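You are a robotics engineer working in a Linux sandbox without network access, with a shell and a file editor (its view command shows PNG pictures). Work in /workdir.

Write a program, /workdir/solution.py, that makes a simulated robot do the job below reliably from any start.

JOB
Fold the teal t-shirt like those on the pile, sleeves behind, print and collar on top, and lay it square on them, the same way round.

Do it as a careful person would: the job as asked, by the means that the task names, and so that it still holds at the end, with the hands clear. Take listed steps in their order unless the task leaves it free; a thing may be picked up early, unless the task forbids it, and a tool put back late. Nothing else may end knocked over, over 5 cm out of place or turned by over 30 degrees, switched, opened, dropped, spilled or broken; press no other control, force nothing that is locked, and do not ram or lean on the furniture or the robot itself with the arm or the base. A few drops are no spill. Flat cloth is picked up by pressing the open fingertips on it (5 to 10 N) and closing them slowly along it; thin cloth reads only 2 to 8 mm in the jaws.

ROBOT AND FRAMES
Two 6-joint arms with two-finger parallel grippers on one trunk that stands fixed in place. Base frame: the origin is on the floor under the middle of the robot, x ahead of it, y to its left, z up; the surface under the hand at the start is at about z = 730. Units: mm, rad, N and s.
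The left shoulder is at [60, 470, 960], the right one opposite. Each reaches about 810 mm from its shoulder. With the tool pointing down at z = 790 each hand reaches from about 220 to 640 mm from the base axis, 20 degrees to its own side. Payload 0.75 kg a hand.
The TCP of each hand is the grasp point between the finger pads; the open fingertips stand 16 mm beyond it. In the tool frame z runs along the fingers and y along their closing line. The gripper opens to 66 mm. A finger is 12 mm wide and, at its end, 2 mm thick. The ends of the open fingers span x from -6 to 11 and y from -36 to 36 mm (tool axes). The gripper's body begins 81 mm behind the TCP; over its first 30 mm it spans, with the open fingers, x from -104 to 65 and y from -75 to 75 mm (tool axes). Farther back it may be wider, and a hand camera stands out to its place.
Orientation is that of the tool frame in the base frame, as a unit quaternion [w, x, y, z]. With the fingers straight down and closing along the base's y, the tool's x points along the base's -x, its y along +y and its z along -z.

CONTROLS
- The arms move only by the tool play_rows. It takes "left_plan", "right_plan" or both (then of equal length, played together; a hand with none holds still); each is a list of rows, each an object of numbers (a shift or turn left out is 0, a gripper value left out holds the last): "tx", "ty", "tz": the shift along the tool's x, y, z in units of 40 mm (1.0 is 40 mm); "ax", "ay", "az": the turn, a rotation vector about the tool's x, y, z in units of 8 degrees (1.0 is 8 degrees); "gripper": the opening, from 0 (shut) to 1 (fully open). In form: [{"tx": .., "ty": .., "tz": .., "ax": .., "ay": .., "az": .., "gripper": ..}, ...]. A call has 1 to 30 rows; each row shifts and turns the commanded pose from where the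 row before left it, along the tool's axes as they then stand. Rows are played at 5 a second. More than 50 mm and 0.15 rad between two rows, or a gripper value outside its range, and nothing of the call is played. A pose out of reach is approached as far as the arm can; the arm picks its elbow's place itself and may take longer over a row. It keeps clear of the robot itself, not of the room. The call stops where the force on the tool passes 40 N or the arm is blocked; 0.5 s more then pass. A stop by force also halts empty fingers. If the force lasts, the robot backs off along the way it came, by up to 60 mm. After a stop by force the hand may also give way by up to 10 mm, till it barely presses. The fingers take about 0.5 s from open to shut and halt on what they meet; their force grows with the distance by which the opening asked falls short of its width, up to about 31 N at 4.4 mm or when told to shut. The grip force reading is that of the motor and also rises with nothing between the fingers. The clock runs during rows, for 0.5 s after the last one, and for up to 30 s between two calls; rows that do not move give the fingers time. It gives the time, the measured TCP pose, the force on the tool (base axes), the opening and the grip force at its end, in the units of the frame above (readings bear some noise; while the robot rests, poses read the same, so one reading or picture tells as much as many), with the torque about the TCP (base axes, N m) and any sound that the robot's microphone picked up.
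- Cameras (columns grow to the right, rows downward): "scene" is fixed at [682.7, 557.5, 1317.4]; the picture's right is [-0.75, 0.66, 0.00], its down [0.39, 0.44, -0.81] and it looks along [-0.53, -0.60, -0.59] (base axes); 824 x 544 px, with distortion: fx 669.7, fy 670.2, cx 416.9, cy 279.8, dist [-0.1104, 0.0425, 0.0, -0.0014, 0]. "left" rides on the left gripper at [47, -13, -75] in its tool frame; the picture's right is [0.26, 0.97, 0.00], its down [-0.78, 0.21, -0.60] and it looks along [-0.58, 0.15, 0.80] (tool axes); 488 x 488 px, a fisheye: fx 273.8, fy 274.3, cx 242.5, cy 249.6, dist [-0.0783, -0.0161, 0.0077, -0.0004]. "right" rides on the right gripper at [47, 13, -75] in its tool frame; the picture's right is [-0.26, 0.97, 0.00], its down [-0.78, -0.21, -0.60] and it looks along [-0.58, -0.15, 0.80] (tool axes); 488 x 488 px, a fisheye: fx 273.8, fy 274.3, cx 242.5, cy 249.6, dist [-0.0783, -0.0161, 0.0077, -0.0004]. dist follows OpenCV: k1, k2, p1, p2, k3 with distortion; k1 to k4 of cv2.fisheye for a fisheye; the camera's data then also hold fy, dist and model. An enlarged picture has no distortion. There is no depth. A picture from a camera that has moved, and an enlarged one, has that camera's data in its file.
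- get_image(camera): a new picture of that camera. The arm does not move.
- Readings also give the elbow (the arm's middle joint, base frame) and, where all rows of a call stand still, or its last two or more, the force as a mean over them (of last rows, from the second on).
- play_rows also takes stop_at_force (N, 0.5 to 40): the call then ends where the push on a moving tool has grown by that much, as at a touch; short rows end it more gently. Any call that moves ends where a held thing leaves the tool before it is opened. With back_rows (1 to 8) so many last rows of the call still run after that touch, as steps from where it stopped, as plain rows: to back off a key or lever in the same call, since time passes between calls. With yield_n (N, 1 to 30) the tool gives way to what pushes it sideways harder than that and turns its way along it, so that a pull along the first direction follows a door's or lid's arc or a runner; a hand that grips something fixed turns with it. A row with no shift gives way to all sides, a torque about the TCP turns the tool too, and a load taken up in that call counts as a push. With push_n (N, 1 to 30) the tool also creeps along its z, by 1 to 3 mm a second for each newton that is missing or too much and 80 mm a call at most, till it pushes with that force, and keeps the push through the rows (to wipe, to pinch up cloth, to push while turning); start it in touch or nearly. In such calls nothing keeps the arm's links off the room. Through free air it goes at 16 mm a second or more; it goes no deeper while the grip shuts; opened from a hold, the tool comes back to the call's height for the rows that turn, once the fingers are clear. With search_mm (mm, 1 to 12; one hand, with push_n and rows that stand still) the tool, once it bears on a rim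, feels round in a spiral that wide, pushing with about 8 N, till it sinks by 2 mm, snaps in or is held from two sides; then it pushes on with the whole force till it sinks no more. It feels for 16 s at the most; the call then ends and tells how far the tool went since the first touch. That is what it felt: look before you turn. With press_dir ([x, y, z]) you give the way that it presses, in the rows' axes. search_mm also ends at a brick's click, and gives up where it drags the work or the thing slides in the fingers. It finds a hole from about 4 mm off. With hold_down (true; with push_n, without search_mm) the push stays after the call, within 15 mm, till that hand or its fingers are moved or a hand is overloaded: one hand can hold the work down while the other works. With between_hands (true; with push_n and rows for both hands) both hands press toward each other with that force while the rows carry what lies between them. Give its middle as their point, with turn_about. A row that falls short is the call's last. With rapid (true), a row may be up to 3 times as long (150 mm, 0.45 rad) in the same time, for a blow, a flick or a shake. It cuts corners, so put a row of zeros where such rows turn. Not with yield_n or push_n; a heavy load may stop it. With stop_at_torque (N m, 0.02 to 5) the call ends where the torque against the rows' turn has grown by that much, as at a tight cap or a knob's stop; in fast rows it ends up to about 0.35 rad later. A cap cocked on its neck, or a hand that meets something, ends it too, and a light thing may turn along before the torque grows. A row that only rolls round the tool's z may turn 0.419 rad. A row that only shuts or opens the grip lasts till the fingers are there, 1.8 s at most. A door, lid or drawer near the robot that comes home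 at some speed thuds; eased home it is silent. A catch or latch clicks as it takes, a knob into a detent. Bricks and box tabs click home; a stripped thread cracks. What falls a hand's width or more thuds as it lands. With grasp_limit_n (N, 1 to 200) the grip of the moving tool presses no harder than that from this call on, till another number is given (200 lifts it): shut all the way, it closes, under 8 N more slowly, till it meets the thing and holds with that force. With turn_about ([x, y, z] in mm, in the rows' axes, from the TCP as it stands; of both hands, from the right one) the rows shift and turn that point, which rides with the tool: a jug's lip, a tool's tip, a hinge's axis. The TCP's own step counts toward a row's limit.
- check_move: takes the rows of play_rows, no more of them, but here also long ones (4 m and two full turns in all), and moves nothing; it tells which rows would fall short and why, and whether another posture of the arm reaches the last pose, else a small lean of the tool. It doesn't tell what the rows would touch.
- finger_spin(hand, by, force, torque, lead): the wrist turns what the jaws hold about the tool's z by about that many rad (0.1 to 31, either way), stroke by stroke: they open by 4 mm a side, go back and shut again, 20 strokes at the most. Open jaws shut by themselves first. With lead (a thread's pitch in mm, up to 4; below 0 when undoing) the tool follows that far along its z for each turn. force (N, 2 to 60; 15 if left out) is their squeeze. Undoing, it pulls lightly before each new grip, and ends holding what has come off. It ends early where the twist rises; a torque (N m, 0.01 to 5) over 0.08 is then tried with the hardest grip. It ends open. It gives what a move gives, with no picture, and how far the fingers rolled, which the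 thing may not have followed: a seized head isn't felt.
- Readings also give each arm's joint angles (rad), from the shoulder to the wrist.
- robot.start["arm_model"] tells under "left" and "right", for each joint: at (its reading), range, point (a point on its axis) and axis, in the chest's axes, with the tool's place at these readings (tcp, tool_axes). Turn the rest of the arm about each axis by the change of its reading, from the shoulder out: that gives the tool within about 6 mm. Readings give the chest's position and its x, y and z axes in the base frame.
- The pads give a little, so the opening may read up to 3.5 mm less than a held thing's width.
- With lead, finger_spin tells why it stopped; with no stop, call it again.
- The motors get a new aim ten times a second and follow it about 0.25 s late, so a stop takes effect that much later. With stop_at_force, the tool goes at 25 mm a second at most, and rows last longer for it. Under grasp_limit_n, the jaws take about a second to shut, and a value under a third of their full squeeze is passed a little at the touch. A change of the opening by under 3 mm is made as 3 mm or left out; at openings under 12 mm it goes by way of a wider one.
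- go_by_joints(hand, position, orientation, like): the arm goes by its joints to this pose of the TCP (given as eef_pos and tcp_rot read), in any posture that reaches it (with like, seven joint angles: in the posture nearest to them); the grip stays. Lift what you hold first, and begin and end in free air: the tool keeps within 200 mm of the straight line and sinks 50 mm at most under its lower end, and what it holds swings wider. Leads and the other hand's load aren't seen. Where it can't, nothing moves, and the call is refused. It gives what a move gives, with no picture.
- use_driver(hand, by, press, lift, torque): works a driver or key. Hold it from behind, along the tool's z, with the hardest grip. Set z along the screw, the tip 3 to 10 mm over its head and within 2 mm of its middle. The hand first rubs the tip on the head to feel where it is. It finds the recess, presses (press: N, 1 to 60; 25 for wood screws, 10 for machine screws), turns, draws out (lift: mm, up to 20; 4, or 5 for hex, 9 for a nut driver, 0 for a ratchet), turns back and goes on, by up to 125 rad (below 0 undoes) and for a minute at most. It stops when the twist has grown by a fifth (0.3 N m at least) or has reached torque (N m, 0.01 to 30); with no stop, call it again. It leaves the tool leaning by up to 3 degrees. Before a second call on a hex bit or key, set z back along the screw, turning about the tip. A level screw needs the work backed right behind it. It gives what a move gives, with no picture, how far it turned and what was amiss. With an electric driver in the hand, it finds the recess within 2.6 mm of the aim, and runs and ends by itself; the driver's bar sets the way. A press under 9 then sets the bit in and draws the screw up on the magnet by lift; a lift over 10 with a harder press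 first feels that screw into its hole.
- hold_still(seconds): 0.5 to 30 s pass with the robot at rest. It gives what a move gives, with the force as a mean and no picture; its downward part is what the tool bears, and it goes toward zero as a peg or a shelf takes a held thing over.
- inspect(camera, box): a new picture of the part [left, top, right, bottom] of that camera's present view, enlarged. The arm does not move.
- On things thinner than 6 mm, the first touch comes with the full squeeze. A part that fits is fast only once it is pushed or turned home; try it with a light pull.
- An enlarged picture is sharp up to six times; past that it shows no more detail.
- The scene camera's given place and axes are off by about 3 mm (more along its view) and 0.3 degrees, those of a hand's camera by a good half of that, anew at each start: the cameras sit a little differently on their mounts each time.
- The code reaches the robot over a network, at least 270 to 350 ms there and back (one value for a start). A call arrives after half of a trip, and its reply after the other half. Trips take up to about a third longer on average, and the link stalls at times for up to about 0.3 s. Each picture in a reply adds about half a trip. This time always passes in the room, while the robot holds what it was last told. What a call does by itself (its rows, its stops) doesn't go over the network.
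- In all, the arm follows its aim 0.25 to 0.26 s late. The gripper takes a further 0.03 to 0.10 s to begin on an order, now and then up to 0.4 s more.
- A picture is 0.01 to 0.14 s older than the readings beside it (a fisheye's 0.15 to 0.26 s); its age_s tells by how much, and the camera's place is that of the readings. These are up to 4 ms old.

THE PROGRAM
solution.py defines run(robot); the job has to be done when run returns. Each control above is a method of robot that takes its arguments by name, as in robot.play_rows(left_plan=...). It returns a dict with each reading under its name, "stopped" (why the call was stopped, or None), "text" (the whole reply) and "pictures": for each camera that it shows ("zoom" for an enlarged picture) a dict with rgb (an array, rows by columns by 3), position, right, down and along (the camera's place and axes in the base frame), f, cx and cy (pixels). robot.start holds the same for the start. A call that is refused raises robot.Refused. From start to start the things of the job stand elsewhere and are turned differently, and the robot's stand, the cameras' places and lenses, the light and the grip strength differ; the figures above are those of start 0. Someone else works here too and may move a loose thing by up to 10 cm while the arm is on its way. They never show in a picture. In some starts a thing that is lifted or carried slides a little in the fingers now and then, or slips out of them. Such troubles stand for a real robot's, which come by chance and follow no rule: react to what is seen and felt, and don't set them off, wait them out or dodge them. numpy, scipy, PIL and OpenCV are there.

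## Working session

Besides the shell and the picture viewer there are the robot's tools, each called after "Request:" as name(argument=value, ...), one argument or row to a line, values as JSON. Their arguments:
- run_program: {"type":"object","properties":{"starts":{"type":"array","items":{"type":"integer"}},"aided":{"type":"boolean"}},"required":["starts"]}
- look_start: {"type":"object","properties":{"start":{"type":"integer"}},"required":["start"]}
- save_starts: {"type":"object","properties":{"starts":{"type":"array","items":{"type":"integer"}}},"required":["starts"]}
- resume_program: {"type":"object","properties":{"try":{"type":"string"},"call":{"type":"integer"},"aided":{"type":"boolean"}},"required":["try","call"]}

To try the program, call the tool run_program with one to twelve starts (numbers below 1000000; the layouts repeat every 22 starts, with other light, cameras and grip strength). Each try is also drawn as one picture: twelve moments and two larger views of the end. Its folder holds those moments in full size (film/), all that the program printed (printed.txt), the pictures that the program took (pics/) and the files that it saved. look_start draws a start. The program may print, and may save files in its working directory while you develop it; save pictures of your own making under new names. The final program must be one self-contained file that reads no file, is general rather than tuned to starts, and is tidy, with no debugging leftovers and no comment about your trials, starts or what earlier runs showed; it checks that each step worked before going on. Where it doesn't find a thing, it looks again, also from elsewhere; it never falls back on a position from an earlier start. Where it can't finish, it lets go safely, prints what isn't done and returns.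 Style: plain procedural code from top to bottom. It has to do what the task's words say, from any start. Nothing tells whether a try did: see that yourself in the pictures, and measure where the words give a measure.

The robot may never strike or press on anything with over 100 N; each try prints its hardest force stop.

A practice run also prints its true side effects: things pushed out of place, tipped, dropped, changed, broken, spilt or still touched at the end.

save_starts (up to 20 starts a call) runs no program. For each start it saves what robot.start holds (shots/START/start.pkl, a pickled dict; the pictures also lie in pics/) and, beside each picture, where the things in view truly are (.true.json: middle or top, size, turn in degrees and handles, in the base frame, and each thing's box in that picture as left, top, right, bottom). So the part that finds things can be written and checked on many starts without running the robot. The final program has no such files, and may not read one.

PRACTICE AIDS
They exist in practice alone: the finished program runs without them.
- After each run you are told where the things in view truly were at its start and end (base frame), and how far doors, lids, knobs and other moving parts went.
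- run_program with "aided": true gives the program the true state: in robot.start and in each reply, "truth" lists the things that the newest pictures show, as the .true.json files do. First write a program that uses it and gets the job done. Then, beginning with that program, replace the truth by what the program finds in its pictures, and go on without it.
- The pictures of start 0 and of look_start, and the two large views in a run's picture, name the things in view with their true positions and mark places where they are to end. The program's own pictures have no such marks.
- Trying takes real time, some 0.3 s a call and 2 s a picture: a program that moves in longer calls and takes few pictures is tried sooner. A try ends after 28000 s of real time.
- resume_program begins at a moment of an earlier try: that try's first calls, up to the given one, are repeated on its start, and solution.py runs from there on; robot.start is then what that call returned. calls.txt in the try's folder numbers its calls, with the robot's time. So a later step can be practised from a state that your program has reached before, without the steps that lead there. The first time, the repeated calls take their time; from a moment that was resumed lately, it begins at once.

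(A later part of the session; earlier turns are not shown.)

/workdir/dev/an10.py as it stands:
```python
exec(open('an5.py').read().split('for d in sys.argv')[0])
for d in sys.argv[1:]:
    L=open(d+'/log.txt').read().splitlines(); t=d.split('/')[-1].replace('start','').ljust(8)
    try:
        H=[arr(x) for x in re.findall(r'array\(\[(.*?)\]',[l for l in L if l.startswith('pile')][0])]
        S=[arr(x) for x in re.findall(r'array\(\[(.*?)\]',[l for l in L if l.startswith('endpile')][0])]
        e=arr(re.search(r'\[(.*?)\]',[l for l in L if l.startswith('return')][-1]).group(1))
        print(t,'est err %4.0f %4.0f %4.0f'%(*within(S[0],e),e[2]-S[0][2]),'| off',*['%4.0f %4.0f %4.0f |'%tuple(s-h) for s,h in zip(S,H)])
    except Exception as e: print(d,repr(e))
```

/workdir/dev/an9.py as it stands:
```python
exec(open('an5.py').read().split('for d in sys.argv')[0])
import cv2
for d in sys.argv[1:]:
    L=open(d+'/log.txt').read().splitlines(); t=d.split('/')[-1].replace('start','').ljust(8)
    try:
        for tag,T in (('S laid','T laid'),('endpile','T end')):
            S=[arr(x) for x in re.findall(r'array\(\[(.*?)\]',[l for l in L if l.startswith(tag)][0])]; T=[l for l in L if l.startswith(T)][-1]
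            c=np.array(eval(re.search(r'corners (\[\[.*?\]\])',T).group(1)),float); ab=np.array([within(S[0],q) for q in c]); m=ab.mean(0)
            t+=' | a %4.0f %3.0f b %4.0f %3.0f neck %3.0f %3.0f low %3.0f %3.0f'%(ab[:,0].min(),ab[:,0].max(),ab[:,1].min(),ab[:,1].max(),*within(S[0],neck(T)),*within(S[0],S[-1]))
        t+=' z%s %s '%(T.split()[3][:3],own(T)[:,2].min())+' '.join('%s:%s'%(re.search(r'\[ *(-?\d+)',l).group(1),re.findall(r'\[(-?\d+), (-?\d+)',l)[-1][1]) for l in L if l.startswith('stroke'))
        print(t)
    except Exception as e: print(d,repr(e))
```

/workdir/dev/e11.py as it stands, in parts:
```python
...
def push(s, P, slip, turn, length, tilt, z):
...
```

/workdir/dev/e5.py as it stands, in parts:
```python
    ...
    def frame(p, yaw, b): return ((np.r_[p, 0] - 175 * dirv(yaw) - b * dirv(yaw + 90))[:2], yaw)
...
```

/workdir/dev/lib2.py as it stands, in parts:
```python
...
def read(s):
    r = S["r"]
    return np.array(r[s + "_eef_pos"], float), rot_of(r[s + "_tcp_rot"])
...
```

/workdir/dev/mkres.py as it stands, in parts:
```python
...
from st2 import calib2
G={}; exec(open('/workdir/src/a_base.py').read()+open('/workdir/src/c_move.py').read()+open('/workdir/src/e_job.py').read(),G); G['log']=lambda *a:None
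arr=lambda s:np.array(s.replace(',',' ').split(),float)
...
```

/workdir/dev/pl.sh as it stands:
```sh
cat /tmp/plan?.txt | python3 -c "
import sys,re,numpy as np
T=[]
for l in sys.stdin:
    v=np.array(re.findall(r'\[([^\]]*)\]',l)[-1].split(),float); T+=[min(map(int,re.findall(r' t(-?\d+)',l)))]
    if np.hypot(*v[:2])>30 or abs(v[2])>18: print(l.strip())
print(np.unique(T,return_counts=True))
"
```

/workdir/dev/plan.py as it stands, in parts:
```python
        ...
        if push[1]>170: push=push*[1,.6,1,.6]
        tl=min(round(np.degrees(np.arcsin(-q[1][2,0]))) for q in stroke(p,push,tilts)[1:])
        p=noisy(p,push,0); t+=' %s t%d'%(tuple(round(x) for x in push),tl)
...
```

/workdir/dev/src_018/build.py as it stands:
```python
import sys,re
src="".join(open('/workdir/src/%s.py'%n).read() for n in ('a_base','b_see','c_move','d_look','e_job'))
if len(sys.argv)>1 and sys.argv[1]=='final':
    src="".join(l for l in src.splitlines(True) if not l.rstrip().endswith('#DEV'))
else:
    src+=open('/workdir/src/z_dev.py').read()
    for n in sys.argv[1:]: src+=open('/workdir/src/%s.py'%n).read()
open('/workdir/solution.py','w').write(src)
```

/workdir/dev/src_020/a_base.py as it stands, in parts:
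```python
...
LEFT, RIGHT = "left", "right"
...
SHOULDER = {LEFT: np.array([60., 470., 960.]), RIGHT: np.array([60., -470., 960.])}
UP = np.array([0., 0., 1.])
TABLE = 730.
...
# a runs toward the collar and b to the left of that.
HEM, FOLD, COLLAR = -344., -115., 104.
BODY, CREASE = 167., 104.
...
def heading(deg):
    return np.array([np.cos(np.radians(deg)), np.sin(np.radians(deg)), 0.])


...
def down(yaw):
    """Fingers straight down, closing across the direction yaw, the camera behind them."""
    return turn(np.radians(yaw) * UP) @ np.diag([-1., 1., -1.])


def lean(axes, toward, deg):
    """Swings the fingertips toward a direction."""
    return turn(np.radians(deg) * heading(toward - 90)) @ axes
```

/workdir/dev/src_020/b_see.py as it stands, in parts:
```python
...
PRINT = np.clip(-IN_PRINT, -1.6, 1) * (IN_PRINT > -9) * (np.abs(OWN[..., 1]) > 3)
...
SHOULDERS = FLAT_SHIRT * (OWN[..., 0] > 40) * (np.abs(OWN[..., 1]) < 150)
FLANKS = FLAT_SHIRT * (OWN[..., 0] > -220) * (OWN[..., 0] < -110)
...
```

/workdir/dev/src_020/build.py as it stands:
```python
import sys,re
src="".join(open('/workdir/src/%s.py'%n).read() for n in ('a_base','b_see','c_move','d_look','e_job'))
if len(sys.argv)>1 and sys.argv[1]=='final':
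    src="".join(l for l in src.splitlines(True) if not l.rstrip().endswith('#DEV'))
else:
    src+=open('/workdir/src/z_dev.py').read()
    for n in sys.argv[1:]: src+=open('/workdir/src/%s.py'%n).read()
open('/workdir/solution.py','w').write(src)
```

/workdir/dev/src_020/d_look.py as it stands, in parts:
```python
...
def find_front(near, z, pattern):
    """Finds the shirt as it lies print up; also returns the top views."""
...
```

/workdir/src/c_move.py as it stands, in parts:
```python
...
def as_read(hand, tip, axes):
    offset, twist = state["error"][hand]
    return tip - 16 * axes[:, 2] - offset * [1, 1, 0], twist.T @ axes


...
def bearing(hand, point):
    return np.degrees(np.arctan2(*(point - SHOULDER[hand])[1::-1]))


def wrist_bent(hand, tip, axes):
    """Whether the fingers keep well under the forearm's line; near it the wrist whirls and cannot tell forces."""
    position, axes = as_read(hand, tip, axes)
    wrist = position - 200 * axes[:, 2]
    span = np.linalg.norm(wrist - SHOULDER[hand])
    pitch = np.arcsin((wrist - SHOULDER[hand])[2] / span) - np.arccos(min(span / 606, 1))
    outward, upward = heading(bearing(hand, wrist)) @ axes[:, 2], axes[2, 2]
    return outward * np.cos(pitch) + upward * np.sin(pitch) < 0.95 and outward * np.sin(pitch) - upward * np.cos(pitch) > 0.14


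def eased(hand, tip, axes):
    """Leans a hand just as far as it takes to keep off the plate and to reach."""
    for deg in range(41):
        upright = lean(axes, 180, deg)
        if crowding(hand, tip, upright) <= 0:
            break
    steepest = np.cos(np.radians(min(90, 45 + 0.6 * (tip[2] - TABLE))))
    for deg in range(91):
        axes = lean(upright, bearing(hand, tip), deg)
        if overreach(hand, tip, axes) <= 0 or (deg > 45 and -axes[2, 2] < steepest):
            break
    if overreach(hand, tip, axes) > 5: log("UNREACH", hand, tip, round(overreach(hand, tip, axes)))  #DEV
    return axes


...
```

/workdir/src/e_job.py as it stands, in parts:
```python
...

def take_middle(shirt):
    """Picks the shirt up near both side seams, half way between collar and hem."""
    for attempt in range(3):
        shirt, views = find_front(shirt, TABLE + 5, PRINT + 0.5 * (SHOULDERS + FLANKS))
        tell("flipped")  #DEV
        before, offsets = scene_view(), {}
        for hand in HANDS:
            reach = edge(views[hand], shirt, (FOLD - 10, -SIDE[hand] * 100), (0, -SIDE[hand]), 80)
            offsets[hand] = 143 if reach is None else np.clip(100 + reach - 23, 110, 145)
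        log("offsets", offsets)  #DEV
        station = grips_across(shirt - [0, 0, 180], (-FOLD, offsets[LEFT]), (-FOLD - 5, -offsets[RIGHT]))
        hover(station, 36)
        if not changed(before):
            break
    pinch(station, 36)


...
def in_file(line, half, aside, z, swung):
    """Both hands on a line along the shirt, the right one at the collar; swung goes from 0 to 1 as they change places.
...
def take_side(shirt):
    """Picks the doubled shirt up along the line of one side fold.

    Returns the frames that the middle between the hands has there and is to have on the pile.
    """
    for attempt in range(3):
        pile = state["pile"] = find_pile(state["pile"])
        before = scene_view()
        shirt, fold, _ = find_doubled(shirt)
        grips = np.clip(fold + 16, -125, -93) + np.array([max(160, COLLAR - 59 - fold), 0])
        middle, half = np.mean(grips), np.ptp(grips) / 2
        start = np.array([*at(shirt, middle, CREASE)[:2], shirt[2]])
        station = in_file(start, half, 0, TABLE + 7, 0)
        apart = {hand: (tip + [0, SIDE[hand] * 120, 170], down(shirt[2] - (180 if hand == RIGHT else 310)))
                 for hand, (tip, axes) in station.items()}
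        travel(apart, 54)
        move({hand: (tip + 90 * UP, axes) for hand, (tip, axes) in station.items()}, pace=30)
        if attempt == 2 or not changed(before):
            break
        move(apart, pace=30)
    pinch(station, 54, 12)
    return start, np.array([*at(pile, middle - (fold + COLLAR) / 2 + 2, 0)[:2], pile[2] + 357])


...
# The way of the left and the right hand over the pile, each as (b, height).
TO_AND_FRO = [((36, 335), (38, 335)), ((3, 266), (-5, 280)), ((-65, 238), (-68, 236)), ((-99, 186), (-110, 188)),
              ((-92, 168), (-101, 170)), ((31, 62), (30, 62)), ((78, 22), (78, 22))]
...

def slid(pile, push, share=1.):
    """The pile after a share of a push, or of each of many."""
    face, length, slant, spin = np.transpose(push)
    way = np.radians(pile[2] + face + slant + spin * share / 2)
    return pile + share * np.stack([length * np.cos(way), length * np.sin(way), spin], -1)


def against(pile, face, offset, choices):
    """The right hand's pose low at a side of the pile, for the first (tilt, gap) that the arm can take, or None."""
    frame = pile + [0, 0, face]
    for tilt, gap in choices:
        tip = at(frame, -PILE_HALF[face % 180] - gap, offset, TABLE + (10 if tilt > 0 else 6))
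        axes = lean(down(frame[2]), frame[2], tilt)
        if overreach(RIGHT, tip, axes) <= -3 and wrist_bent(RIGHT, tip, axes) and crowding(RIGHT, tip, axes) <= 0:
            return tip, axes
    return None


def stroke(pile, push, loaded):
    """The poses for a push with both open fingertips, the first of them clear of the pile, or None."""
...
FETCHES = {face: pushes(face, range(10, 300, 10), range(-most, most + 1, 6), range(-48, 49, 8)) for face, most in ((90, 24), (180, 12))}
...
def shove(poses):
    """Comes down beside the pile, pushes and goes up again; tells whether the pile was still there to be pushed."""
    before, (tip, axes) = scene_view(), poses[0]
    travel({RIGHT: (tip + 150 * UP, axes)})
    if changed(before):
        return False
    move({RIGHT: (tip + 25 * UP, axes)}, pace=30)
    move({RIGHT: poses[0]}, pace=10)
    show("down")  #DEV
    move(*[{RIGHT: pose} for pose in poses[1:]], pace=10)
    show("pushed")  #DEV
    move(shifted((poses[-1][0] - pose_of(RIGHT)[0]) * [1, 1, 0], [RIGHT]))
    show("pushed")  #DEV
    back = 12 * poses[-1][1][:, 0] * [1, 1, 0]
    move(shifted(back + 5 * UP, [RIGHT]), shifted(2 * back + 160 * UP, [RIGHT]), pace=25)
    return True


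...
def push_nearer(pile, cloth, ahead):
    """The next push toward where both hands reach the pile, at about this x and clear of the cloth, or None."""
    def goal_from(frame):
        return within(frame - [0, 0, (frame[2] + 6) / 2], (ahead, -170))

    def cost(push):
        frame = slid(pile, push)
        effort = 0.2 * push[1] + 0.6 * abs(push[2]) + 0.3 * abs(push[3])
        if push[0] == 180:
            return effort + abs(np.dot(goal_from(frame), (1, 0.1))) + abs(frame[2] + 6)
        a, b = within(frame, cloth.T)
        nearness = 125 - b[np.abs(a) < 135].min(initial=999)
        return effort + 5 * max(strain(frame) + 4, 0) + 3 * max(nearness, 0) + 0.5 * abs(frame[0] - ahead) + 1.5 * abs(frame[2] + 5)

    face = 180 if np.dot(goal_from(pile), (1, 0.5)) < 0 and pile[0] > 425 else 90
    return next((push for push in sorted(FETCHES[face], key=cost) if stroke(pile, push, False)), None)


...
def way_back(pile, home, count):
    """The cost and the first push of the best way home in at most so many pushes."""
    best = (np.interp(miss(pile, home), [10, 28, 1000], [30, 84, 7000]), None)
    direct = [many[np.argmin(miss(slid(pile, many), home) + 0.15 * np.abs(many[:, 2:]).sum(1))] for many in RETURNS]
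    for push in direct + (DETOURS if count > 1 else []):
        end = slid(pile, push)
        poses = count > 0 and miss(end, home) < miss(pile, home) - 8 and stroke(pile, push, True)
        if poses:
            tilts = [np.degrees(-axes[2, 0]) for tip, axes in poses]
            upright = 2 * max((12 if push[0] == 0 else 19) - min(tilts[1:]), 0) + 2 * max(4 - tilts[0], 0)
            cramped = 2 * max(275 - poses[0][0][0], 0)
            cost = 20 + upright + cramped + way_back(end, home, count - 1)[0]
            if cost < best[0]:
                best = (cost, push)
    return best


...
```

```bash
cd /workdir/src; cp -r ../src ../dev/src_033; python3 - <<'E'
s=open('e_job.py').read()
def rep(a,b):
    global s
    assert s.count(a)==1,a
    s=s.replace(a,b)
rep('''def take_middle(shirt):
    """Picks the shirt up near both side seams, half way between collar and hem."""
    for attempt in range(3):
        shirt, views = find_front(shirt, TABLE + 5, PRINT + 0.5 * (SHOULDERS + FLANKS))
''','''def take_middle(laid):
    """Picks the shirt up near both side seams, half way between collar and hem.

    Wrinkles skew the print, so the line that the shirt was laid out along counts as well.
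    """
    shirt = laid
    for attempt in range(3):
        shirt, views = find_front(shirt, TABLE + 5, PRINT + 0.5 * (SHOULDERS + FLANKS))
        shirt[2] += np.clip(0.6 * (laid[2] - shirt[2]), -3, 3)
''')
rep("(-FOLD - 5, -offsets[RIGHT])","(-FOLD - 8, -offsets[RIGHT])")
rep("grips = np.clip(fold + 16, -125, -93) + np.array([max(160, COLLAR - 59 - fold), 0])\n        middle, half = np.mean(grips), np.ptp(grips) / 2\n","middle = np.clip(fold + 15, -125, -95) + 80\n")
rep("station = in_file(start, half, 0, TABLE + 7, 0)","station = in_file(start, 80, 0, TABLE + 7, 0)")
rep("middle - (fold + COLLAR) / 2 + 2, 0)","middle - (fold + COLLAR) / 2, 0)")
rep("((3, 266), (-5, 280)), ((-65, 238), (-68, 236))","((-5, 266), (-5, 280)), ((-71, 238), (-68, 236))")
rep("TABLE + (10 if tilt > 0 else 6))","TABLE + PUSH_HEIGHT[face])")
rep("def slid(","PUSH_HEIGHT = {0: 3, 90: 6, 180: 6, -90: 10}\n\n\ndef slid(")
rep("wrist_bent(","wrist_free(")
rep('''    face = 180 if np.dot(goal_from(pile), (1, 0.5)) < 0 and pile[0] > 425 else 90
    return next((push for push in sorted(FETCHES[face], key=cost) if stroke(pile, push, False)), None)''','''    faces = (180, 90) if np.dot(goal_from(pile), (1, 0.5)) < 0 and pile[0] > 425 else (90,)
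    return next((push for face in faces for push in sorted(FETCHES[face], key=cost) if stroke(pile, push, False)), None)''')
open('e_job.py','w').write(s)
s=open('c_move.py').read()
old=s[s.index("def wrist_bent"):s.index("def eased")]
rep(old,'''def wrist_free(hand, tip, axes):
    """Whether the hand's roll keeps off its end stop, and the fingers well under the forearm's line, where the wrist whirls."""
    position, axes = as_read(hand, tip, axes)
    wrist = position - 200 * axes[:, 2]
    span = np.linalg.norm(wrist - SHOULDER[hand])
    pitch = np.arcsin((wrist - SHOULDER[hand])[2] / span) - np.arccos(min(span / 606, 1))
    outward = heading(bearing(hand, wrist))
    x, y, z = (outward * np.cos(pitch) + UP * np.sin(pitch)) @ axes
    return abs(np.arctan2(y, -x)) < 3 and z < 0.95 and (outward * np.sin(pitch) - UP * np.cos(pitch)) @ axes[:, 2] > 0.14


''')
open('c_move.py','w').write(s)
s=open('a_base.py').read()
rep("-344., -115., 104.","-344., -121., 104.")
open('a_base.py','w').write(s)
E
python3 build.py; cd ../dev; rm /tmp/plan?.txt; (python3 plan.py 3 1.3 > /tmp/plan1.txt; python3 plan.py 5 1.3 > /tmp/plan3.txt ) & (python3 plan.py 4 1.3 > /tmp/plan2.txt;  python3 plan.py 6 1.3 > /tmp/plan4.txt); wait; sh pl.sh; grep -hE "^(2|5|6|11|16|17|20) " /tmp/plan[12].txt
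```

```text
7 (404, -375, 8)  (90,200,6,-16) -> [ 384 -150   -8] s-28 | (-90,138,6,11) t20 (-90,70,-6,0) t26 [30 -4  2] cpu 2
16 (359, -337, 32)  (90,160,-12,-38) -> [ 368 -159   -4] s-14 | (-90,150,0,45) t23 [54 20 13] cpu 1
2 (310, -302, 5)  (90,140,-18,-11) -> [ 370 -175   -5] s-2 | (-90,120,0,12) t26 (180,60,6,-2) t23 [35  9 -2] cpu 1
20 (347, -303, 16)  (90,140,-18,-22) -> [ 356 -154   -6] s-5 | (-90,150,-6,24) t26 [ 32 -11   7] cpu 1
2 (310, -302, 5)  (90,140,-18,-11) -> [ 363 -163   -4] s-8 | (-90,120,0,12) t26 [56 18 11] cpu 1
18 (417, -379, 12)  (90,220,6,-18) -> [ 348 -146   -8] s0 | (-90,108,0,22) t26 (-90,140,6,6) t26 [-34  -5   9] cpu 2
(array([-1,  2,  5,  8, 11, 14, 17, 20, 23, 26]), array([ 3,  9,  8,  9,  8,  8,  6, 16,  7, 14]))
2 (310, -302, 5)  (90,140,-18,-11) -> [ 370 -168   -6] s-10 | (-90,140,-6,6) t26 (180,40,-6,2) t26 [17 -8 -2] cpu 1
5 (332, -309, -14)  (90,140,-6,6) -> [ 380 -164   -7] s-14 | (-90,150,-6,-6) t17 [13  1 -2] cpu 1
6 (320, -328, 7)  (90,160,-18,-13) -> [ 408 -167   -7] s-3 | (-90,150,0,15) t20 (180,80,6,10) t26 [-3 -3 -3] cpu 1
11 (501, -345, 2)  (180,90,0,-7) (90,190,0,-8) -> [ 407 -151   -8] s-20 | (-90,120,0,36) t20 (0,60,0,-12) t5 (-90,110,0,-13) t23 [-4  2  0] cpu 6
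16 (359, -337, 32)  (90,160,-12,-38) (90,20,-12,-5) -> [ 348 -161   -4] s4 | (-90,108,-6,22) t26 (-90,80,-6,19) t20 [15  4 -5] cpu 1
17 (504, -320, 1)  (180,90,0,-4) (90,130,12,0) -> [ 410 -160  -14] s-27 | (-90,108,0,22) t8 (-90,80,6,10) t26 (0,70,6,-14) t8 [  1 -15   0] cpu 6
20 (347, -303, 16)  (90,140,-18,-22) -> [ 369 -162   -4] s-13 | (-90,140,-6,17) t23 [  7 -19  -7] cpu 1
2 (310, -302, 5)  (90,140,-18,-11) (90,20,-24,-2) -> [ 357 -137   -8] s-9 | (-90,170,-6,14) t11 [21  2  0] cpu 1
5 (332, -309, -14)  (90,140,-6,6) -> [ 358 -167   -8] s-10 | (-90,140,0,-6) t20 [17  0  3] cpu 1
6 (320, -328, 7)  (90,160,-18,-13) -> [ 379 -160   -4] s-11 | (-90,150,0,15) t20 (180,80,6,-3) t23 [7 6 1] cpu 1
11 (501, -345, 2)  (180,90,0,-7) (90,170,6,0) -> [ 405 -153   -8] s-18 | (-90,90,0,27) t17 (0,60,0,-12) t11 (-90,130,0,-5) t14 [14 -4 -4] cpu 5
16 (359, -337, 32)  (90,160,-12,-38) -> [ 368 -159   -4] s-14 | (-90,150,0,45) t23 [54 20 13] cpu 1
17 (504, -320, 1)  (180,90,0,-4) (90,140,0,-6) -> [ 412 -166   -5] s0 | (-90,108,0,11) t11 (-90,60,6,0) t26 (0,50,6,-6) t11 [ 13 -21  10] cpu 4
20 (347, -303, 16)  (90,140,-18,-22) -> [ 373 -156   -2] s-13 | (-90,150,-6,12) t20 [23  9 -1] cpu 1
```

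```bash
cd /workdir/src; python3 - <<'E'
s=open('e_job.py').read()
def rep(a,b):
    global s
    assert s.count(a)==1,a
    s=s.replace(a,b)
rep("axes = lean(down(frame[2]), frame[2], tilt)","axes = lean(down(pile[2] if face == 180 else frame[2]), frame[2], tilt)")
rep("    back = 12 * poses[-1][1][:, 0] * [1, 1, 0]\n","    back = poses[-2][0] - poses[-1][0]\n    back *= 12 / np.linalg.norm(back)\n")
rep("tilts = [np.degrees(-axes[2, 0]) for tip, axes in poses]","tilts = [np.degrees(-axes[2, 0]) * (-1 if push[0] == 180 else 1) for tip, axes in poses]")
open('e_job.py','w').write(s)
E
python3 build.py; cd ../dev; sed -i 's/tl=min(round(np.degrees(np.arcsin(-q\[1\]\[2,0\])))/tl=min(round((-1 if push[0]==180 else 1)*np.degrees(np.arcsin(-q[1][2,0])))/' plan.py; rm /tmp/plan?.txt; (python3 plan.py 3 1.3 > /tmp/plan1.txt; python3 plan.py 5 1.3 > /tmp/plan3.txt ) & (python3 plan.py 4 1.3 > /tmp/plan2.txt;  python3 plan.py 6 1.3 > /tmp/plan4.txt); wait; sh pl.sh; grep -hE "^(2|6|8|16|20|21) " /tmp/plan[12].txt
```

```text
21 (532, -352, -7)  (180,120,0,0) (90,160,6,0) -> [ 394 -178   -9] s-2 | (-90,90,0,27) t23 (-90,90,0,-9) t26 (0,130,0,-5) t8 [31 -5  2] cpu 9
2 (310, -302, 5)  (90,140,-18,-11) -> [ 370 -175   -5] s-2 | (-90,120,0,12) t26 (180,60,6,-2) t23 [35  9 -2] cpu 1
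8 (506, -344, -29)  (180,100,0,24) (90,140,6,-6) -> [ 381 -149   -8] s-30 | (-90,90,0,27) t23 (-90,60,0,0) t26 (-90,60,0,-12) t26 (0,110,6,-26) t-1 [34 -3 27] cpu 7
20 (347, -303, 16)  (90,140,-18,-22) -> [ 356 -154   -6] s-5 | (-90,150,-6,24) t26 [ 32 -11   7] cpu 1
18 (417, -379, 12)  (90,220,6,-18) -> [ 348 -146   -8] s0 | (-90,108,0,22) t26 (-90,140,6,6) t26 [-34  -5   9] cpu 2
(array([-1,  2,  5,  8, 11, 14, 17, 20, 23, 26]), array([ 3,  9, 10,  8,  7,  9,  5, 14,  8, 15]))
2 (310, -302, 5)  (90,140,-18,-11) -> [ 370 -168   -6] s-10 | (-90,140,-6,6) t26 (180,40,-6,2) t26 [17 -8 -2] cpu 1
6 (320, -328, 7)  (90,160,-18,-13) -> [ 408 -167   -7] s-3 | (-90,150,0,15) t20 (180,80,6,10) t26 [-3 -3 -3] cpu 1
8 (506, -344, -29)  (180,100,0,24) (90,170,6,0) -> [ 418 -161  -11] s-15 | (-90,60,0,18) t14 (-90,90,0,-18) t23 (0,100,6,-20) t26 [-5  0 -1] cpu 7
16 (359, -337, 32)  (90,160,-12,-38) (90,20,-12,-5) -> [ 348 -161   -4] s4 | (-90,108,-6,22) t26 (-90,80,-6,19) t20 [15  4 -5] cpu 1
20 (347, -303, 16)  (90,140,-18,-22) -> [ 369 -162   -4] s-13 | (-90,140,-6,17) t23 [  7 -19  -7] cpu 1
21 (532, -352, -7)  (180,120,0,0) (90,130,12,0) -> [ 421 -149  -13] s-30 | (0,60,0,12) t26 (-90,90,0,27) t14 (-90,130,6,-31) t17 [ 3 -7 10] cpu 8
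2 (310, -302, 5)  (90,140,-18,-11) (90,20,-24,-2) -> [ 357 -137   -8] s-9 | (-90,170,-6,14) t11 [21  2  0] cpu 1
6 (320, -328, 7)  (90,160,-18,-13) -> [ 379 -160   -4] s-11 | (-90,150,0,15) t20 (180,80,6,-3) t23 [7 6 1] cpu 1
8 (506, -344, -29)  (180,100,0,24) (90,150,6,0) -> [ 395 -150  -10] s-29 | (-90,90,0,27) t20 (-90,90,0,-18) t26 (0,110,6,-26) t5 [18 -5  4] cpu 8
16 (359, -337, 32)  (90,160,-12,-38) -> [ 368 -159   -4] s-14 | (-90,150,0,30) t26 (180,30,0,2) t26 [15  3  2] cpu 1
20 (347, -303, 16)  (90,140,-18,-22) -> [ 377 -168   -2] s0 | (-90,140,-6,11) t23 (180,30,-6,0) t26 [  6 -13   0] cpu 1
21 (532, -352, -7)  (180,120,0,0) (90,160,6,0) -> [ 394 -178   -9] s-2 | (-90,90,0,27) t23 (-90,90,0,-9) t26 (0,130,0,-5) t8 [31 -5  2] cpu 9
```

Request:
run_program(
  starts=[156,160,184,170,174,175,157,158,166,167,168,172],
  aided=true,
)

```text
start 156: the program ran to its end; ended at 314 s after 176 calls; force stops 0; side effects: none; picture: runs/034_start156/film.png
truly, at the start (base frame, mm): teal t-shirt middle [415.0, 166.0, 732.0], its own corners (two of the hem, then the upper outer ends) [[188.0, -7.0, 732.0], [179.0, 326.0, 732.0], [523.0, 422.0, 733.0], [537.0, -83.0, 733.0]], the middle of its top edge [618.0, 172.0, 732.0], 100% lying open; folded teal t-shirt middle [310.0, -302.0, 761.0], turned -85.0 degrees; folded teal t-shirt middle [324.0, -307.0, 740.0], turned -88.0 degrees
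truly, at the end (base frame, mm): teal t-shirt middle [321.0, -316.0, 781.0], its own corners (two of the hem, then the upper outer ends) [[422.0, -262.0, 773.0], [397.0, -346.0, 773.0], [358.0, -308.0, 776.0], [347.0, -330.0, 783.0]], the middle of its top edge [436.0, -313.0, 776.0], 32% lying open; folded teal t-shirt middle [327.0, -306.0, 761.0], turned -93.0 degrees; folded teal t-shirt middle [339.0, -312.0, 740.0], turned -94.0 degrees; mixing dish middle [372.0, -750.0, 928.0], turned 0.0 degrees
truly, parts that move: top sink counter drawer slides from 0 (shut) to 475 (open) mm: 0 at the start, 0 to 0 on the way, 0 at the end

start 160: the program ran to its end; ended at 308 s after 175 calls; force stops 0; side effects: none; picture: runs/034_start160/film.png
truly, at the start (base frame, mm): teal t-shirt middle [485.0, 154.0, 732.0], its own corners (two of the hem, then the upper outer ends) [[214.0, 64.0, 732.0], [313.0, 382.0, 732.0], [670.0, 361.0, 733.0], [519.0, -121.0, 733.0]], the middle of its top edge [678.0, 94.0, 732.0], 100% lying open; folded teal t-shirt middle [320.0, -328.0, 761.0], turned -83.0 degrees; folded teal t-shirt middle [333.0, -330.0, 740.0], turned -85.0 degrees
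truly, at the end (base frame, mm): teal t-shirt middle [338.0, -330.0, 783.0], its own corners (two of the hem, then the upper outer ends) [[427.0, -278.0, 773.0], [419.0, -350.0, 782.0], [378.0, -335.0, 772.0], [368.0, -343.0, 795.0]], the middle of its top edge [452.0, -331.0, 774.0], 29% lying open; folded teal t-shirt middle [341.0, -328.0, 761.0], turned -88.0 degrees; folded teal t-shirt middle [357.0, -330.0, 740.0], turned -90.0 degrees; mixing dish middle [372.0, -750.0, 928.0], turned 0.0 degrees

start 184: the program ran to its end; ended at 383 s after 214 calls; force stops 0; side effects: none; picture: runs/034_start184/film.png
truly, at the start (base frame, mm): teal t-shirt middle [465.0, 134.0, 732.0], its own corners (two of the hem, then the upper outer ends) [[277.0, -80.0, 732.0], [202.0, 244.0, 732.0], [520.0, 406.0, 733.0], [634.0, -85.0, 733.0]], the middle of its top edge [662.0, 180.0, 732.0], 100% lying open; folded teal t-shirt middle [506.0, -344.0, 761.0], turned -119.0 degrees; folded teal t-shirt middle [510.0, -351.0, 740.0], turned -121.0 degrees
truly, at the end (base frame, mm): teal t-shirt middle [502.0, -342.0, 784.0], its own corners (two of the hem, then the upper outer ends) [[623.0, -313.0, 773.0], [573.0, -360.0, 773.0], [533.0, -369.0, 773.0], [518.0, -364.0, 795.0]], the middle of its top edge [595.0, -394.0, 780.0], 28% lying open; folded teal t-shirt middle [512.0, -352.0, 761.0], turned -115.0 degrees; folded teal t-shirt middle [514.0, -351.0, 740.0], turned -117.0 degrees; mixing dish middle [372.0, -750.0, 928.0], turned 0.0 degrees
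truly, parts that move: spray bottle trigger turns from 0 (shut) to 20 (open) degrees: -0 at the start, -0 to -0 on the way, -0 at the end

start 170: the program ran to its end; ended at 331 s after 188 calls; force stops 0; side effects: none; picture: runs/034_start170/film.png
truly, at the start (base frame, mm): teal t-shirt middle [458.0, 129.0, 732.0], its own corners (two of the hem, then the upper outer ends) [[192.0, 26.0, 732.0], [275.0, 348.0, 732.0], [632.0, 345.0, 733.0], [506.0, -144.0, 733.0]], the middle of its top edge [654.0, 79.0, 732.0], 100% lying open; folded teal t-shirt middle [359.0, -337.0, 761.0], turned -58.0 degrees; folded teal t-shirt middle [371.0, -342.0, 740.0], turned -61.0 degrees
truly, at the end (base frame, mm): teal t-shirt middle [367.0, -341.0, 782.0], its own corners (two of the hem, then the upper outer ends) [[419.0, -256.0, 773.0], [441.0, -322.0, 782.0], [407.0, -305.0, 772.0], [401.0, -344.0, 785.0]], the middle of its top edge [471.0, -283.0, 773.0], 32% lying open; folded teal t-shirt middle [373.0, -332.0, 761.0], turned -62.0 degrees; folded teal t-shirt middle [382.0, -336.0, 740.0], turned -64.0 degrees

start 174: the program ran to its end; ended at 307 s after 175 calls; force stops 0; side effects: none; picture: runs/034_start174/film.png
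truly, at the start (base frame, mm): teal t-shirt middle [438.0, 57.0, 732.0], its own corners (two of the hem, then the upper outer ends) [[207.0, -111.0, 732.0], [206.0, 222.0, 732.0], [552.0, 310.0, 733.0], [553.0, -194.0, 733.0]], the middle of its top edge [641.0, 58.0, 732.0], 100% lying open; folded teal t-shirt middle [347.0, -303.0, 761.0], turned -74.0 degrees; folded teal t-shirt middle [360.0, -302.0, 740.0], turned -77.0 degrees
truly, at the end (base frame, mm): teal t-shirt middle [352.0, -303.0, 782.0], its own corners (two of the hem, then the upper outer ends) [[428.0, -239.0, 773.0], [402.0, -294.0, 777.0], [396.0, -282.0, 773.0], [382.0, -324.0, 782.0]], the middle of its top edge [471.0, -274.0, 773.0], 32% lying open; folded teal t-shirt middle [364.0, -294.0, 761.0], turned -82.0 degrees; folded teal t-shirt middle [380.0, -291.0, 740.0], turned -83.0 degrees; mixing dish middle [372.0, -750.0, 928.0], turned 0.0 degrees

start 175: the program ran to its end; ended at 362 s after 198 calls; force stops 0; side effects: none; picture: runs/034_start175/film.png
truly, at the start (base frame, mm): teal t-shirt middle [498.0, 131.0, 732.0], its own corners (two of the hem, then the upper outer ends) [[273.0, -43.0, 732.0], [261.0, 290.0, 732.0], [604.0, 387.0, 733.0], [622.0, -117.0, 733.0]], the middle of its top edge [701.0, 138.0, 732.0], 100% lying open
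truly, at the end (base frame, mm): teal t-shirt middle [523.0, -371.0, 783.0], its own corners (two of the hem, then the upper outer ends) [[617.0, -352.0, 773.0], [579.0, -383.0, 773.0], [562.0, -400.0, 772.0], [547.0, -391.0, 793.0]], the middle of its top edge [635.0, -405.0, 769.0], 31% lying open; folded teal t-shirt middle [524.0, -360.0, 761.0], turned -106.0 degrees; folded teal t-shirt middle [531.0, -356.0, 740.0], turned -105.0 degrees; mixing dish middle [422.0, -750.0, 928.0], turned 0.0 degrees

start 157: the program ran to its end; ended at 369 s after 208 calls; force stops 0; side effects: none; picture: runs/034_start157/film.png
truly, at the start (base frame, mm): teal t-shirt middle [459.0, 137.0, 732.0], its own corners (two of the hem, then the upper outer ends) [[206.0, 5.0, 732.0], [254.0, 335.0, 732.0], [609.0, 371.0, 733.0], [537.0, -129.0, 733.0]], the middle of its top edge [660.0, 108.0, 732.0], 100% lying open; folded teal t-shirt middle [484.0, -367.0, 761.0], turned -97.0 degrees; folded teal t-shirt middle [493.0, -382.0, 740.0], turned -100.0 degrees
truly, at the end (base frame, mm): teal t-shirt middle [490.0, -427.0, 771.0], its own corners (two of the hem, then the upper outer ends) [[582.0, -364.0, 773.0], [564.0, -489.0, 770.0], [529.0, -431.0, 774.0], [518.0, -435.0, 780.0]], the middle of its top edge [606.0, -432.0, 772.0], 31% lying open; folded teal t-shirt middle [493.0, -386.0, 761.0], turned -95.0 degrees; folded teal t-shirt middle [494.0, -387.0, 740.0], turned -94.0 degrees; spray bottle middle [642.0, -700.0, 1045.0], turned 0.0 degrees; mixing dish middle [372.0, -750.0, 928.0], turned 0.0 degrees
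truly, parts that move: second sink counter drawer slides from 0 (shut) to 475 (open) mm: 0 at the start, 0 to 0 on the way, 0 at the end
Not done: the pile is not back in its place - no push takes it any nearer

start 158: the program ran to its end; ended at 332 s after 181 calls; force stops 0; side effects: none; picture: runs/034_start158/film.png
truly, at the start (base frame, mm): teal t-shirt middle [499.0, 109.0, 732.0], its own corners (two of the hem, then the upper outer ends) [[295.0, -90.0, 732.0], [245.0, 239.0, 732.0], [575.0, 376.0, 733.0], [650.0, -123.0, 733.0]], the middle of its top edge [700.0, 139.0, 732.0], 100% lying open; folded teal t-shirt middle [479.0, -287.0, 761.0], turned -88.0 degrees; folded teal t-shirt middle [490.0, -294.0, 740.0], turned -91.0 degrees
truly, at the end (base frame, mm): teal t-shirt middle [487.0, -299.0, 785.0], its own corners (two of the hem, then the upper outer ends) [[578.0, -195.0, 769.0], [564.0, -271.0, 773.0], [542.0, -303.0, 773.0], [500.0, -305.0, 797.0]], the middle of its top edge [594.0, -310.0, 777.0], 27% lying open; folded teal t-shirt middle [488.0, -294.0, 761.0], turned -85.0 degrees; folded teal t-shirt middle [490.0, -290.0, 740.0], turned -83.0 degrees

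start 166: the program ran to its end; ended at 327 s after 188 calls; force stops 0; side effects: none; picture: runs/034_start166/film.png
truly, at the start (base frame, mm): teal t-shirt middle [456.0, 154.0, 732.0], its own corners (two of the hem, then the upper outer ends) [[250.0, -44.0, 732.0], [203.0, 286.0, 732.0], [534.0, 420.0, 733.0], [605.0, -80.0, 733.0]], the middle of its top edge [657.0, 182.0, 732.0], 100% lying open; folded teal t-shirt middle [384.0, -312.0, 761.0], turned -115.0 degrees; folded teal t-shirt middle [389.0, -318.0, 740.0], turned -118.0 degrees
truly, at the end (base frame, mm): teal t-shirt middle [366.0, -320.0, 782.0], its own corners (two of the hem, then the upper outer ends) [[458.0, -316.0, 773.0], [428.0, -347.0, 773.0], [413.0, -332.0, 772.0], [381.0, -351.0, 782.0]], the middle of its top edge [477.0, -359.0, 773.0], 31% lying open; folded teal t-shirt middle [381.0, -316.0, 761.0], turned -109.0 degrees; folded teal t-shirt middle [390.0, -319.0, 740.0], turned -111.0 degrees; mixing dish middle [372.0, -750.0, 928.0], turned 0.0 degrees
truly, parts that move: spray bottle trigger turns from 0 (shut) to 20 (open) degrees: -0 at the start, -0 to -0 on the way, -0 at the end

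start 167: the program ran to its end; ended at 332 s after 188 calls; force stops 0; side effects: none; picture: runs/034_start167/film.png
truly, at the start (base frame, mm): teal t-shirt middle [452.0, 151.0, 732.0], its own corners (two of the hem, then the upper outer ends) [[242.0, -42.0, 732.0], [202.0, 289.0, 732.0], [536.0, 415.0, 733.0], [596.0, -86.0, 733.0]], the middle of its top edge [653.0, 175.0, 732.0], 100% lying open; folded teal t-shirt middle [436.0, -301.0, 761.0], turned -75.0 degrees; folded teal t-shirt middle [449.0, -300.0, 740.0], turned -77.0 degrees
truly, at the end (base frame, mm): teal t-shirt middle [397.0, -317.0, 783.0], its own corners (two of the hem, then the upper outer ends) [[460.0, -216.0, 777.0], [475.0, -276.0, 773.0], [460.0, -306.0, 772.0], [413.0, -321.0, 791.0]], the middle of its top edge [499.0, -283.0, 777.0], 30% lying open; folded teal t-shirt middle [414.0, -304.0, 761.0], turned -72.0 degrees; folded teal t-shirt middle [429.0, -302.0, 740.0], turned -73.0 degrees; mixing dish middle [372.0, -750.0, 928.0], turned 0.0 degrees
truly, parts that move: top sink counter drawer slides from 0 (shut) to 475 (open) mm: 0 at the start, 0 to 0 on the way, 0 at the end; second sink counter drawer slides from 0 (shut) to 475 (open) mm: 0 at the start, 0 to 0 on the way, 0 at the end

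start 168: the program ran to its end; ended at 332 s after 188 calls; force stops 0; side effects: none; picture: runs/034_start168/film.png
truly, at the start (base frame, mm): teal t-shirt middle [450.0, 186.0, 732.0], its own corners (two of the hem, then the upper outer ends) [[246.0, -14.0, 732.0], [196.0, 315.0, 732.0], [525.0, 453.0, 733.0], [602.0, -46.0, 733.0]], the middle of its top edge [651.0, 217.0, 732.0], 100% lying open; folded teal t-shirt middle [411.0, -331.0, 761.0], turned -69.0 degrees; folded teal t-shirt middle [424.0, -333.0, 740.0], turned -71.0 degrees
truly, at the end (base frame, mm): teal t-shirt middle [412.0, -341.0, 784.0], its own corners (two of the hem, then the upper outer ends) [[473.0, -227.0, 773.0], [458.0, -295.0, 773.0], [449.0, -315.0, 772.0], [451.0, -343.0, 795.0]], the middle of its top edge [519.0, -305.0, 773.0], 28% lying open; folded teal t-shirt middle [416.0, -333.0, 761.0], turned -69.0 degrees; folded teal t-shirt middle [428.0, -332.0, 740.0], turned -70.0 degrees; mixing dish middle [372.0, -750.0, 928.0], turned 0.0 degrees
truly, parts that move: spray bottle trigger turns from 0 (shut) to 20 (open) degrees: -0 at the start, -0 to -0 on the way, -0 at the end

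start 172: the program ran to its end; ended at 310 s after 171 calls; force stops 0; side effects: none; picture: runs/034_start172/film.png
truly, at the start (base frame, mm): teal t-shirt middle [481.0, 158.0, 732.0], its own corners (two of the hem, then the upper outer ends) [[254.0, -14.0, 732.0], [245.0, 319.0, 732.0], [589.0, 413.0, 733.0], [603.0, -91.0, 733.0]], the middle of its top edge [684.0, 163.0, 732.0], 100% lying open; folded teal t-shirt middle [417.0, -379.0, 761.0], turned -78.0 degrees; folded teal t-shirt middle [430.0, -378.0, 740.0], turned -81.0 degrees
truly, at the end (base frame, mm): teal t-shirt middle [413.0, -394.0, 782.0], its own corners (two of the hem, then the upper outer ends) [[466.0, -280.0, 770.0], [490.0, -356.0, 773.0], [473.0, -365.0, 772.0], [419.0, -388.0, 786.0]], the middle of its top edge [516.0, -351.0, 772.0], 31% lying open; folded teal t-shirt middle [402.0, -393.0, 761.0], turned -67.0 degrees; folded teal t-shirt middle [412.0, -396.0, 740.0], turned -64.0 degrees; mixing dish middle [372.0, -750.0, 928.0], turned 0.0 degrees
truly, parts that move: top sink counter drawer slides from 0 (shut) to 475 (open) mm: 0 at the start, 0 to 0 on the way, 0 at the end; spray bottle trigger turns from 0 (shut) to 20 (open) degrees: -0 at the start, -0 to -0 on the way, -0 at the end
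```

```bash
cd /workdir/dev; python3 an11.py ../runs/034_* | tail -14; python3 an9.py ../runs/034_*; python3 an10.py ../runs/034_*; sed -n '/CP return/,$p' ../runs/034_start157/log.txt | grep -v "^  print" | sed -E 's/\| l [^|]*\|/|/' | cut -c1-200; K=-1 N=6 python3 top.py ../runs/034_*
```

```text
034_156 | -105  159  -70 -197   72  163   72 -152    1 -171   10 |  -88   86   66   79 |  -95 -102 | -109   88   99   98  -96 -106  101 -105 |   95   54   73  -30   33    6  111    4 |   16   -3    2
034_157 | -104  162 -101 -162   60  140   76 -127  -23 -189    5 |  -87   88   64   74 | -114  -96 | -105   89   89  102  -95 -120  108 -106 |   85   50   81  -58   38  -22  112   -1 |   16  -11    5
034_158 |  -96  148 -103 -166   78  138   81 -173   -9 -224   -4 |  -87   83   71   77 |  -66  -69 | -102   85   95  109  -98  -80  106  -87 |   94  100   75   25   52   -5  103  -16 |    7  -21    3
034_160 | -104  161 -102 -159   72  173   33 -116  -12 -190    8 |  -86   93   68   84 |  -81  -84 | -103   98   99   96 -100  -92  101  -96 |   89   51   78  -22   36   -3  110   -5 |   17   -3   -0
034_166 | -109  155  -94 -159   71  167   88 -154   54 -161    3 |  -92   84   66   73 |  -82 -100 | -117   95   90   95 -120  -89   86 -107 |   72   36   53   -5   35    3  103    2 |    9   -5   -1
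034_167 |  -97  148 -104 -168   73  125   87 -170   -7 -209   -4 |  -78   91   58   82 |  -70  -93 | -129   89   74  104 -117  -85   86  -98 |   70   75   67   12   43  -10   87   -1 |  -11  -11    8
034_168 |  -99  148 -112 -163   87  134   62 -176   11 -186    3 |  -82   82   73   72 |  -70  -76 | -111   79   92   95 -106  -71  107  -85 |   93   83   54   25   38    9  107   -8 |   19  -16    4
034_170 | -106  161 -117 -161   61  166   64 -146  -19 -197    1 |  -96   86   64   77 |  -82 -105 | -112   88   88  102 -111  -88  100 -106 |   79   49   65  -20   43   13  110    0 |   14   -9    3
034_172 |  -89  140  -58 -204   91  153   94 -157    1 -188    5 |  -79   86   66   79 |  -71  -86 | -104   86  104  104  -84  -79  114  -94 |  102   88   96   10   76    8  121    4 |   27   -5    7
034_174 | -104  162  -71 -203   67  165   74 -154   -5 -177    5 |  -92   89   67   80 | -117  -82 | -119   91   91  105  -88 -120  104  -90 |   73   51   39    0   34   13  110   10 |   13    4    3
034_175 | -111  157 -108 -161   57  165   69 -156  -12 -196    0 |  -96   81   65   71 |  -80 -103 | -102   93   96   98 -103  -82  107 -103 |   84   42   55    2   43  -20  115   -6 |   17  -14    1
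034_184 |  -72  190  -66 -200   75  156   82 -132    9 -179   11 |  -89   88   63   80 |  -65  -67 | -104  104   88  106 -108  -77   90  -72 |   87   80   60   25   27    1   94    3 |    2    1    2
mean      -100  157  -92 -175   72  154   74 -151   -1 -189    4  -88   86   66   77  -83  -89 -110   90   92  101 -102  -91  101  -96   85   63   66   -3   42   -1  107   -1   12   -8    3
sd          10   12   19   18   10   15   16   18   19   16    5    6    3    4    4   17   13    8    6    7    5   11   16    9   10   10   20   15   24   12   11    9    6    9    7    3
034_156  | a -109 101 b -106  98 neck 111   4 low   8 -24 | a -110 100 b -112  94 neck 109  -1 low  12  -5 z801 773.0 -90:26
034_157  | a -105 108 b -120 102 neck 112  -1 low  19 -26 | a -101 117 b -137  74 neck 117 -36 low   1  -1 z799 770.0 -90:14 -90:26 0:5
034_158  | a -102 106 b  -87 109 neck 103 -16 low  16 -25 | a -103 107 b  -96 100 neck 104 -25 low   2   4 z808 769.0 -90:20 0:5
034_160  | a -103 101 b  -96  98 neck 110  -5 low  11 -22 | a -106 102 b  -99  95 neck 111  -7 low  16  -3 z804 772.0 -90:23
034_166  | a -120  90 b -107  95 neck 103   2 low  11 -22 | a -120  93 b -110  87 neck 105  -9 low   9   0 z802 772.0 -90:23 -90:26
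034_167  | a -129  86 b  -98 104 neck  87  -1 low  14 -21 | a -128  85 b -103  98 neck  87  -6 low  15  -3 z803 772.0 -90:20 -90:26
034_168  | a -111 107 b  -85  95 neck 107  -8 low  12 -22 | a -115 107 b  -89  90 neck 106 -11 low  12  -3 z808 772.0 -90:20 -90:26
034_170  | a -112 100 b -106 102 neck 110   0 low  10 -26 | a -118 102 b -110  99 neck 110  -3 low   6  -8 z803 772.0 -90:23 -90:26
034_172  | a -104 114 b  -94 104 neck 121   4 low  12 -29 | a -105 114 b -103  95 neck 121  -6 low   8  -7 z803 770.0 -90:17 -90:26
034_174  | a -119 104 b -120 105 neck 110  10 low  12 -22 | a -122 104 b -127 100 neck 109   5 low  16   1 z803 773.0 -90:20
034_175  | a -103 107 b -103  98 neck 115  -6 low  21 -24 | a -101 114 b -111  91 neck 119 -13 low   6   6 z807 772.0 -90:17 -90:23 0:20
034_184  | a -108  90 b  -77 106 neck  94   3 low  20 -28 | a -113  91 b  -81 100 neck  93  -3 low   1   2 z805 773.0 -90:17 -90:26 0:17
034_156  est err    0   -8    1 | off   17   -4   -8 |   15   -5   -6 |
034_157  est err   -5  -32   -2 | off    9  -19    2 |    1   -5    6 |
034_158  est err    1   -9    1 | off    9   -7    3 |    0    4    8 |
034_160  est err    1   -0    2 | off   21    0   -5 |   24    0   -5 |
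034_166  est err    6   -6   -1 | off   -3   -4    6 |    1   -1    7 |
034_167  est err    1   -2   -1 | off  -22   -3    3 |  -20   -2    4 |
034_168  est err    3   -7    0 | off    5   -2    0 |    4    1    1 |
034_170  est err   -3   -3    2 | off   14    5   -4 |   11    6   -3 |
034_172  est err   -0  -23    2 | off  -15  -14   11 |  -18  -18   17 |
034_174  est err   -1   -2    1 | off   17    9   -8 |   20   11   -6 |
034_175  est err   -0  -12    1 | off   -8   -8   -9 |  -10   11   -5 |
034_184  est err   -5   -9    2 | off    6   -8    4 |    4    0    4 |
CP return 284.2
return [ 399.9 -142.1   -6.7] [ 487.  -373.8   -7.1] 247.5
stroke [-90. 120.   0.  36.] 146.0 [8, 14, 26, 26, 26, 26]
down t=302/1617  | r [353 -13 747] e[ 2 -2  7] F[-12 -16   5] w65.9 g0
pushed t=308/1664  | r [ 321 -206  739] e[ 0  0 -1] F[ 6 12 -3] w65.9 g0
pushed t=309/1668  | r [ 321 -207  739] e[ 1 -1 -1] F[ 5 12 -3] w65.9 g0
pile [ 444.5 -268.6   39.1] [array([ 415., -250.,   35.]), array([ 430., -251.,   29.])]
return [ 425.5 -268.2   34.3] [ 487.  -373.8   -7.1] 143.1
stroke [-90.  130.    6.  -31.2] 23.3 [26, 26, 26, 26, 26, 26]
down t=329/1691  | r [ 390 -145  746] e[ 1 -2  6] F[-7 -9  5] w65.9 g0
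pushed t=334/1733  | r [ 513 -284  744] e[-2  3  4] F[-16  -9   6] w65.9 g0
pushed t=335/1737  | r [ 515 -287  743] e[-2  3  3] F[-16  -9   5] w65.9 g0
pile [ 479.4 -422.4    5.7] [array([ 465., -382.,    2.]), array([ 482., -383.,   -1.])]
return [ 463.8 -411.7    1. ] [ 487.  -373.8   -7.1] 46.8
stroke [ 0.  30.   6.  -3.6] 36.7 [5, 5, 8, 8, 8, 11]
down t=354/1752  | r [ 322 -399  737] e[3 2 4] F[0 0 6] w65.9 g0
pushed t=356/1759  | r [ 372 -390  736] e[-1  0  3] F[-9 -3  7] w65.9 g0
pushed t=357/1764  | r [ 373 -390  736] e[-1  0  3] F[-9 -3  8] w65.9 g0
pile [ 499.4 -430.3   -2. ] [array([ 493., -386.,   -5.]), array([ 494., -387.,   -4.])]
return [ 485.4 -417.6   -6.8] [ 487.  -373.8   -7.1] 43.8
TROUBLE no push takes it any nearer
T end top 799.0 corners [[398, -316], [385, -514], [599, -518], [588, -320]] own [[582, -364, 773], [564, -489, 770], [529, -431, 774], [518, -435, 780]] neck [606.0, -432.0, 772.0] open 0.3
endpile [array([ 493., -386.,   -5.]), array([ 494., -387.,   -4.])]
end t=368/1776  | r [ 489 -387  990] e[ 1 -2 -2] F[8 3 5] w40.0 g0
```

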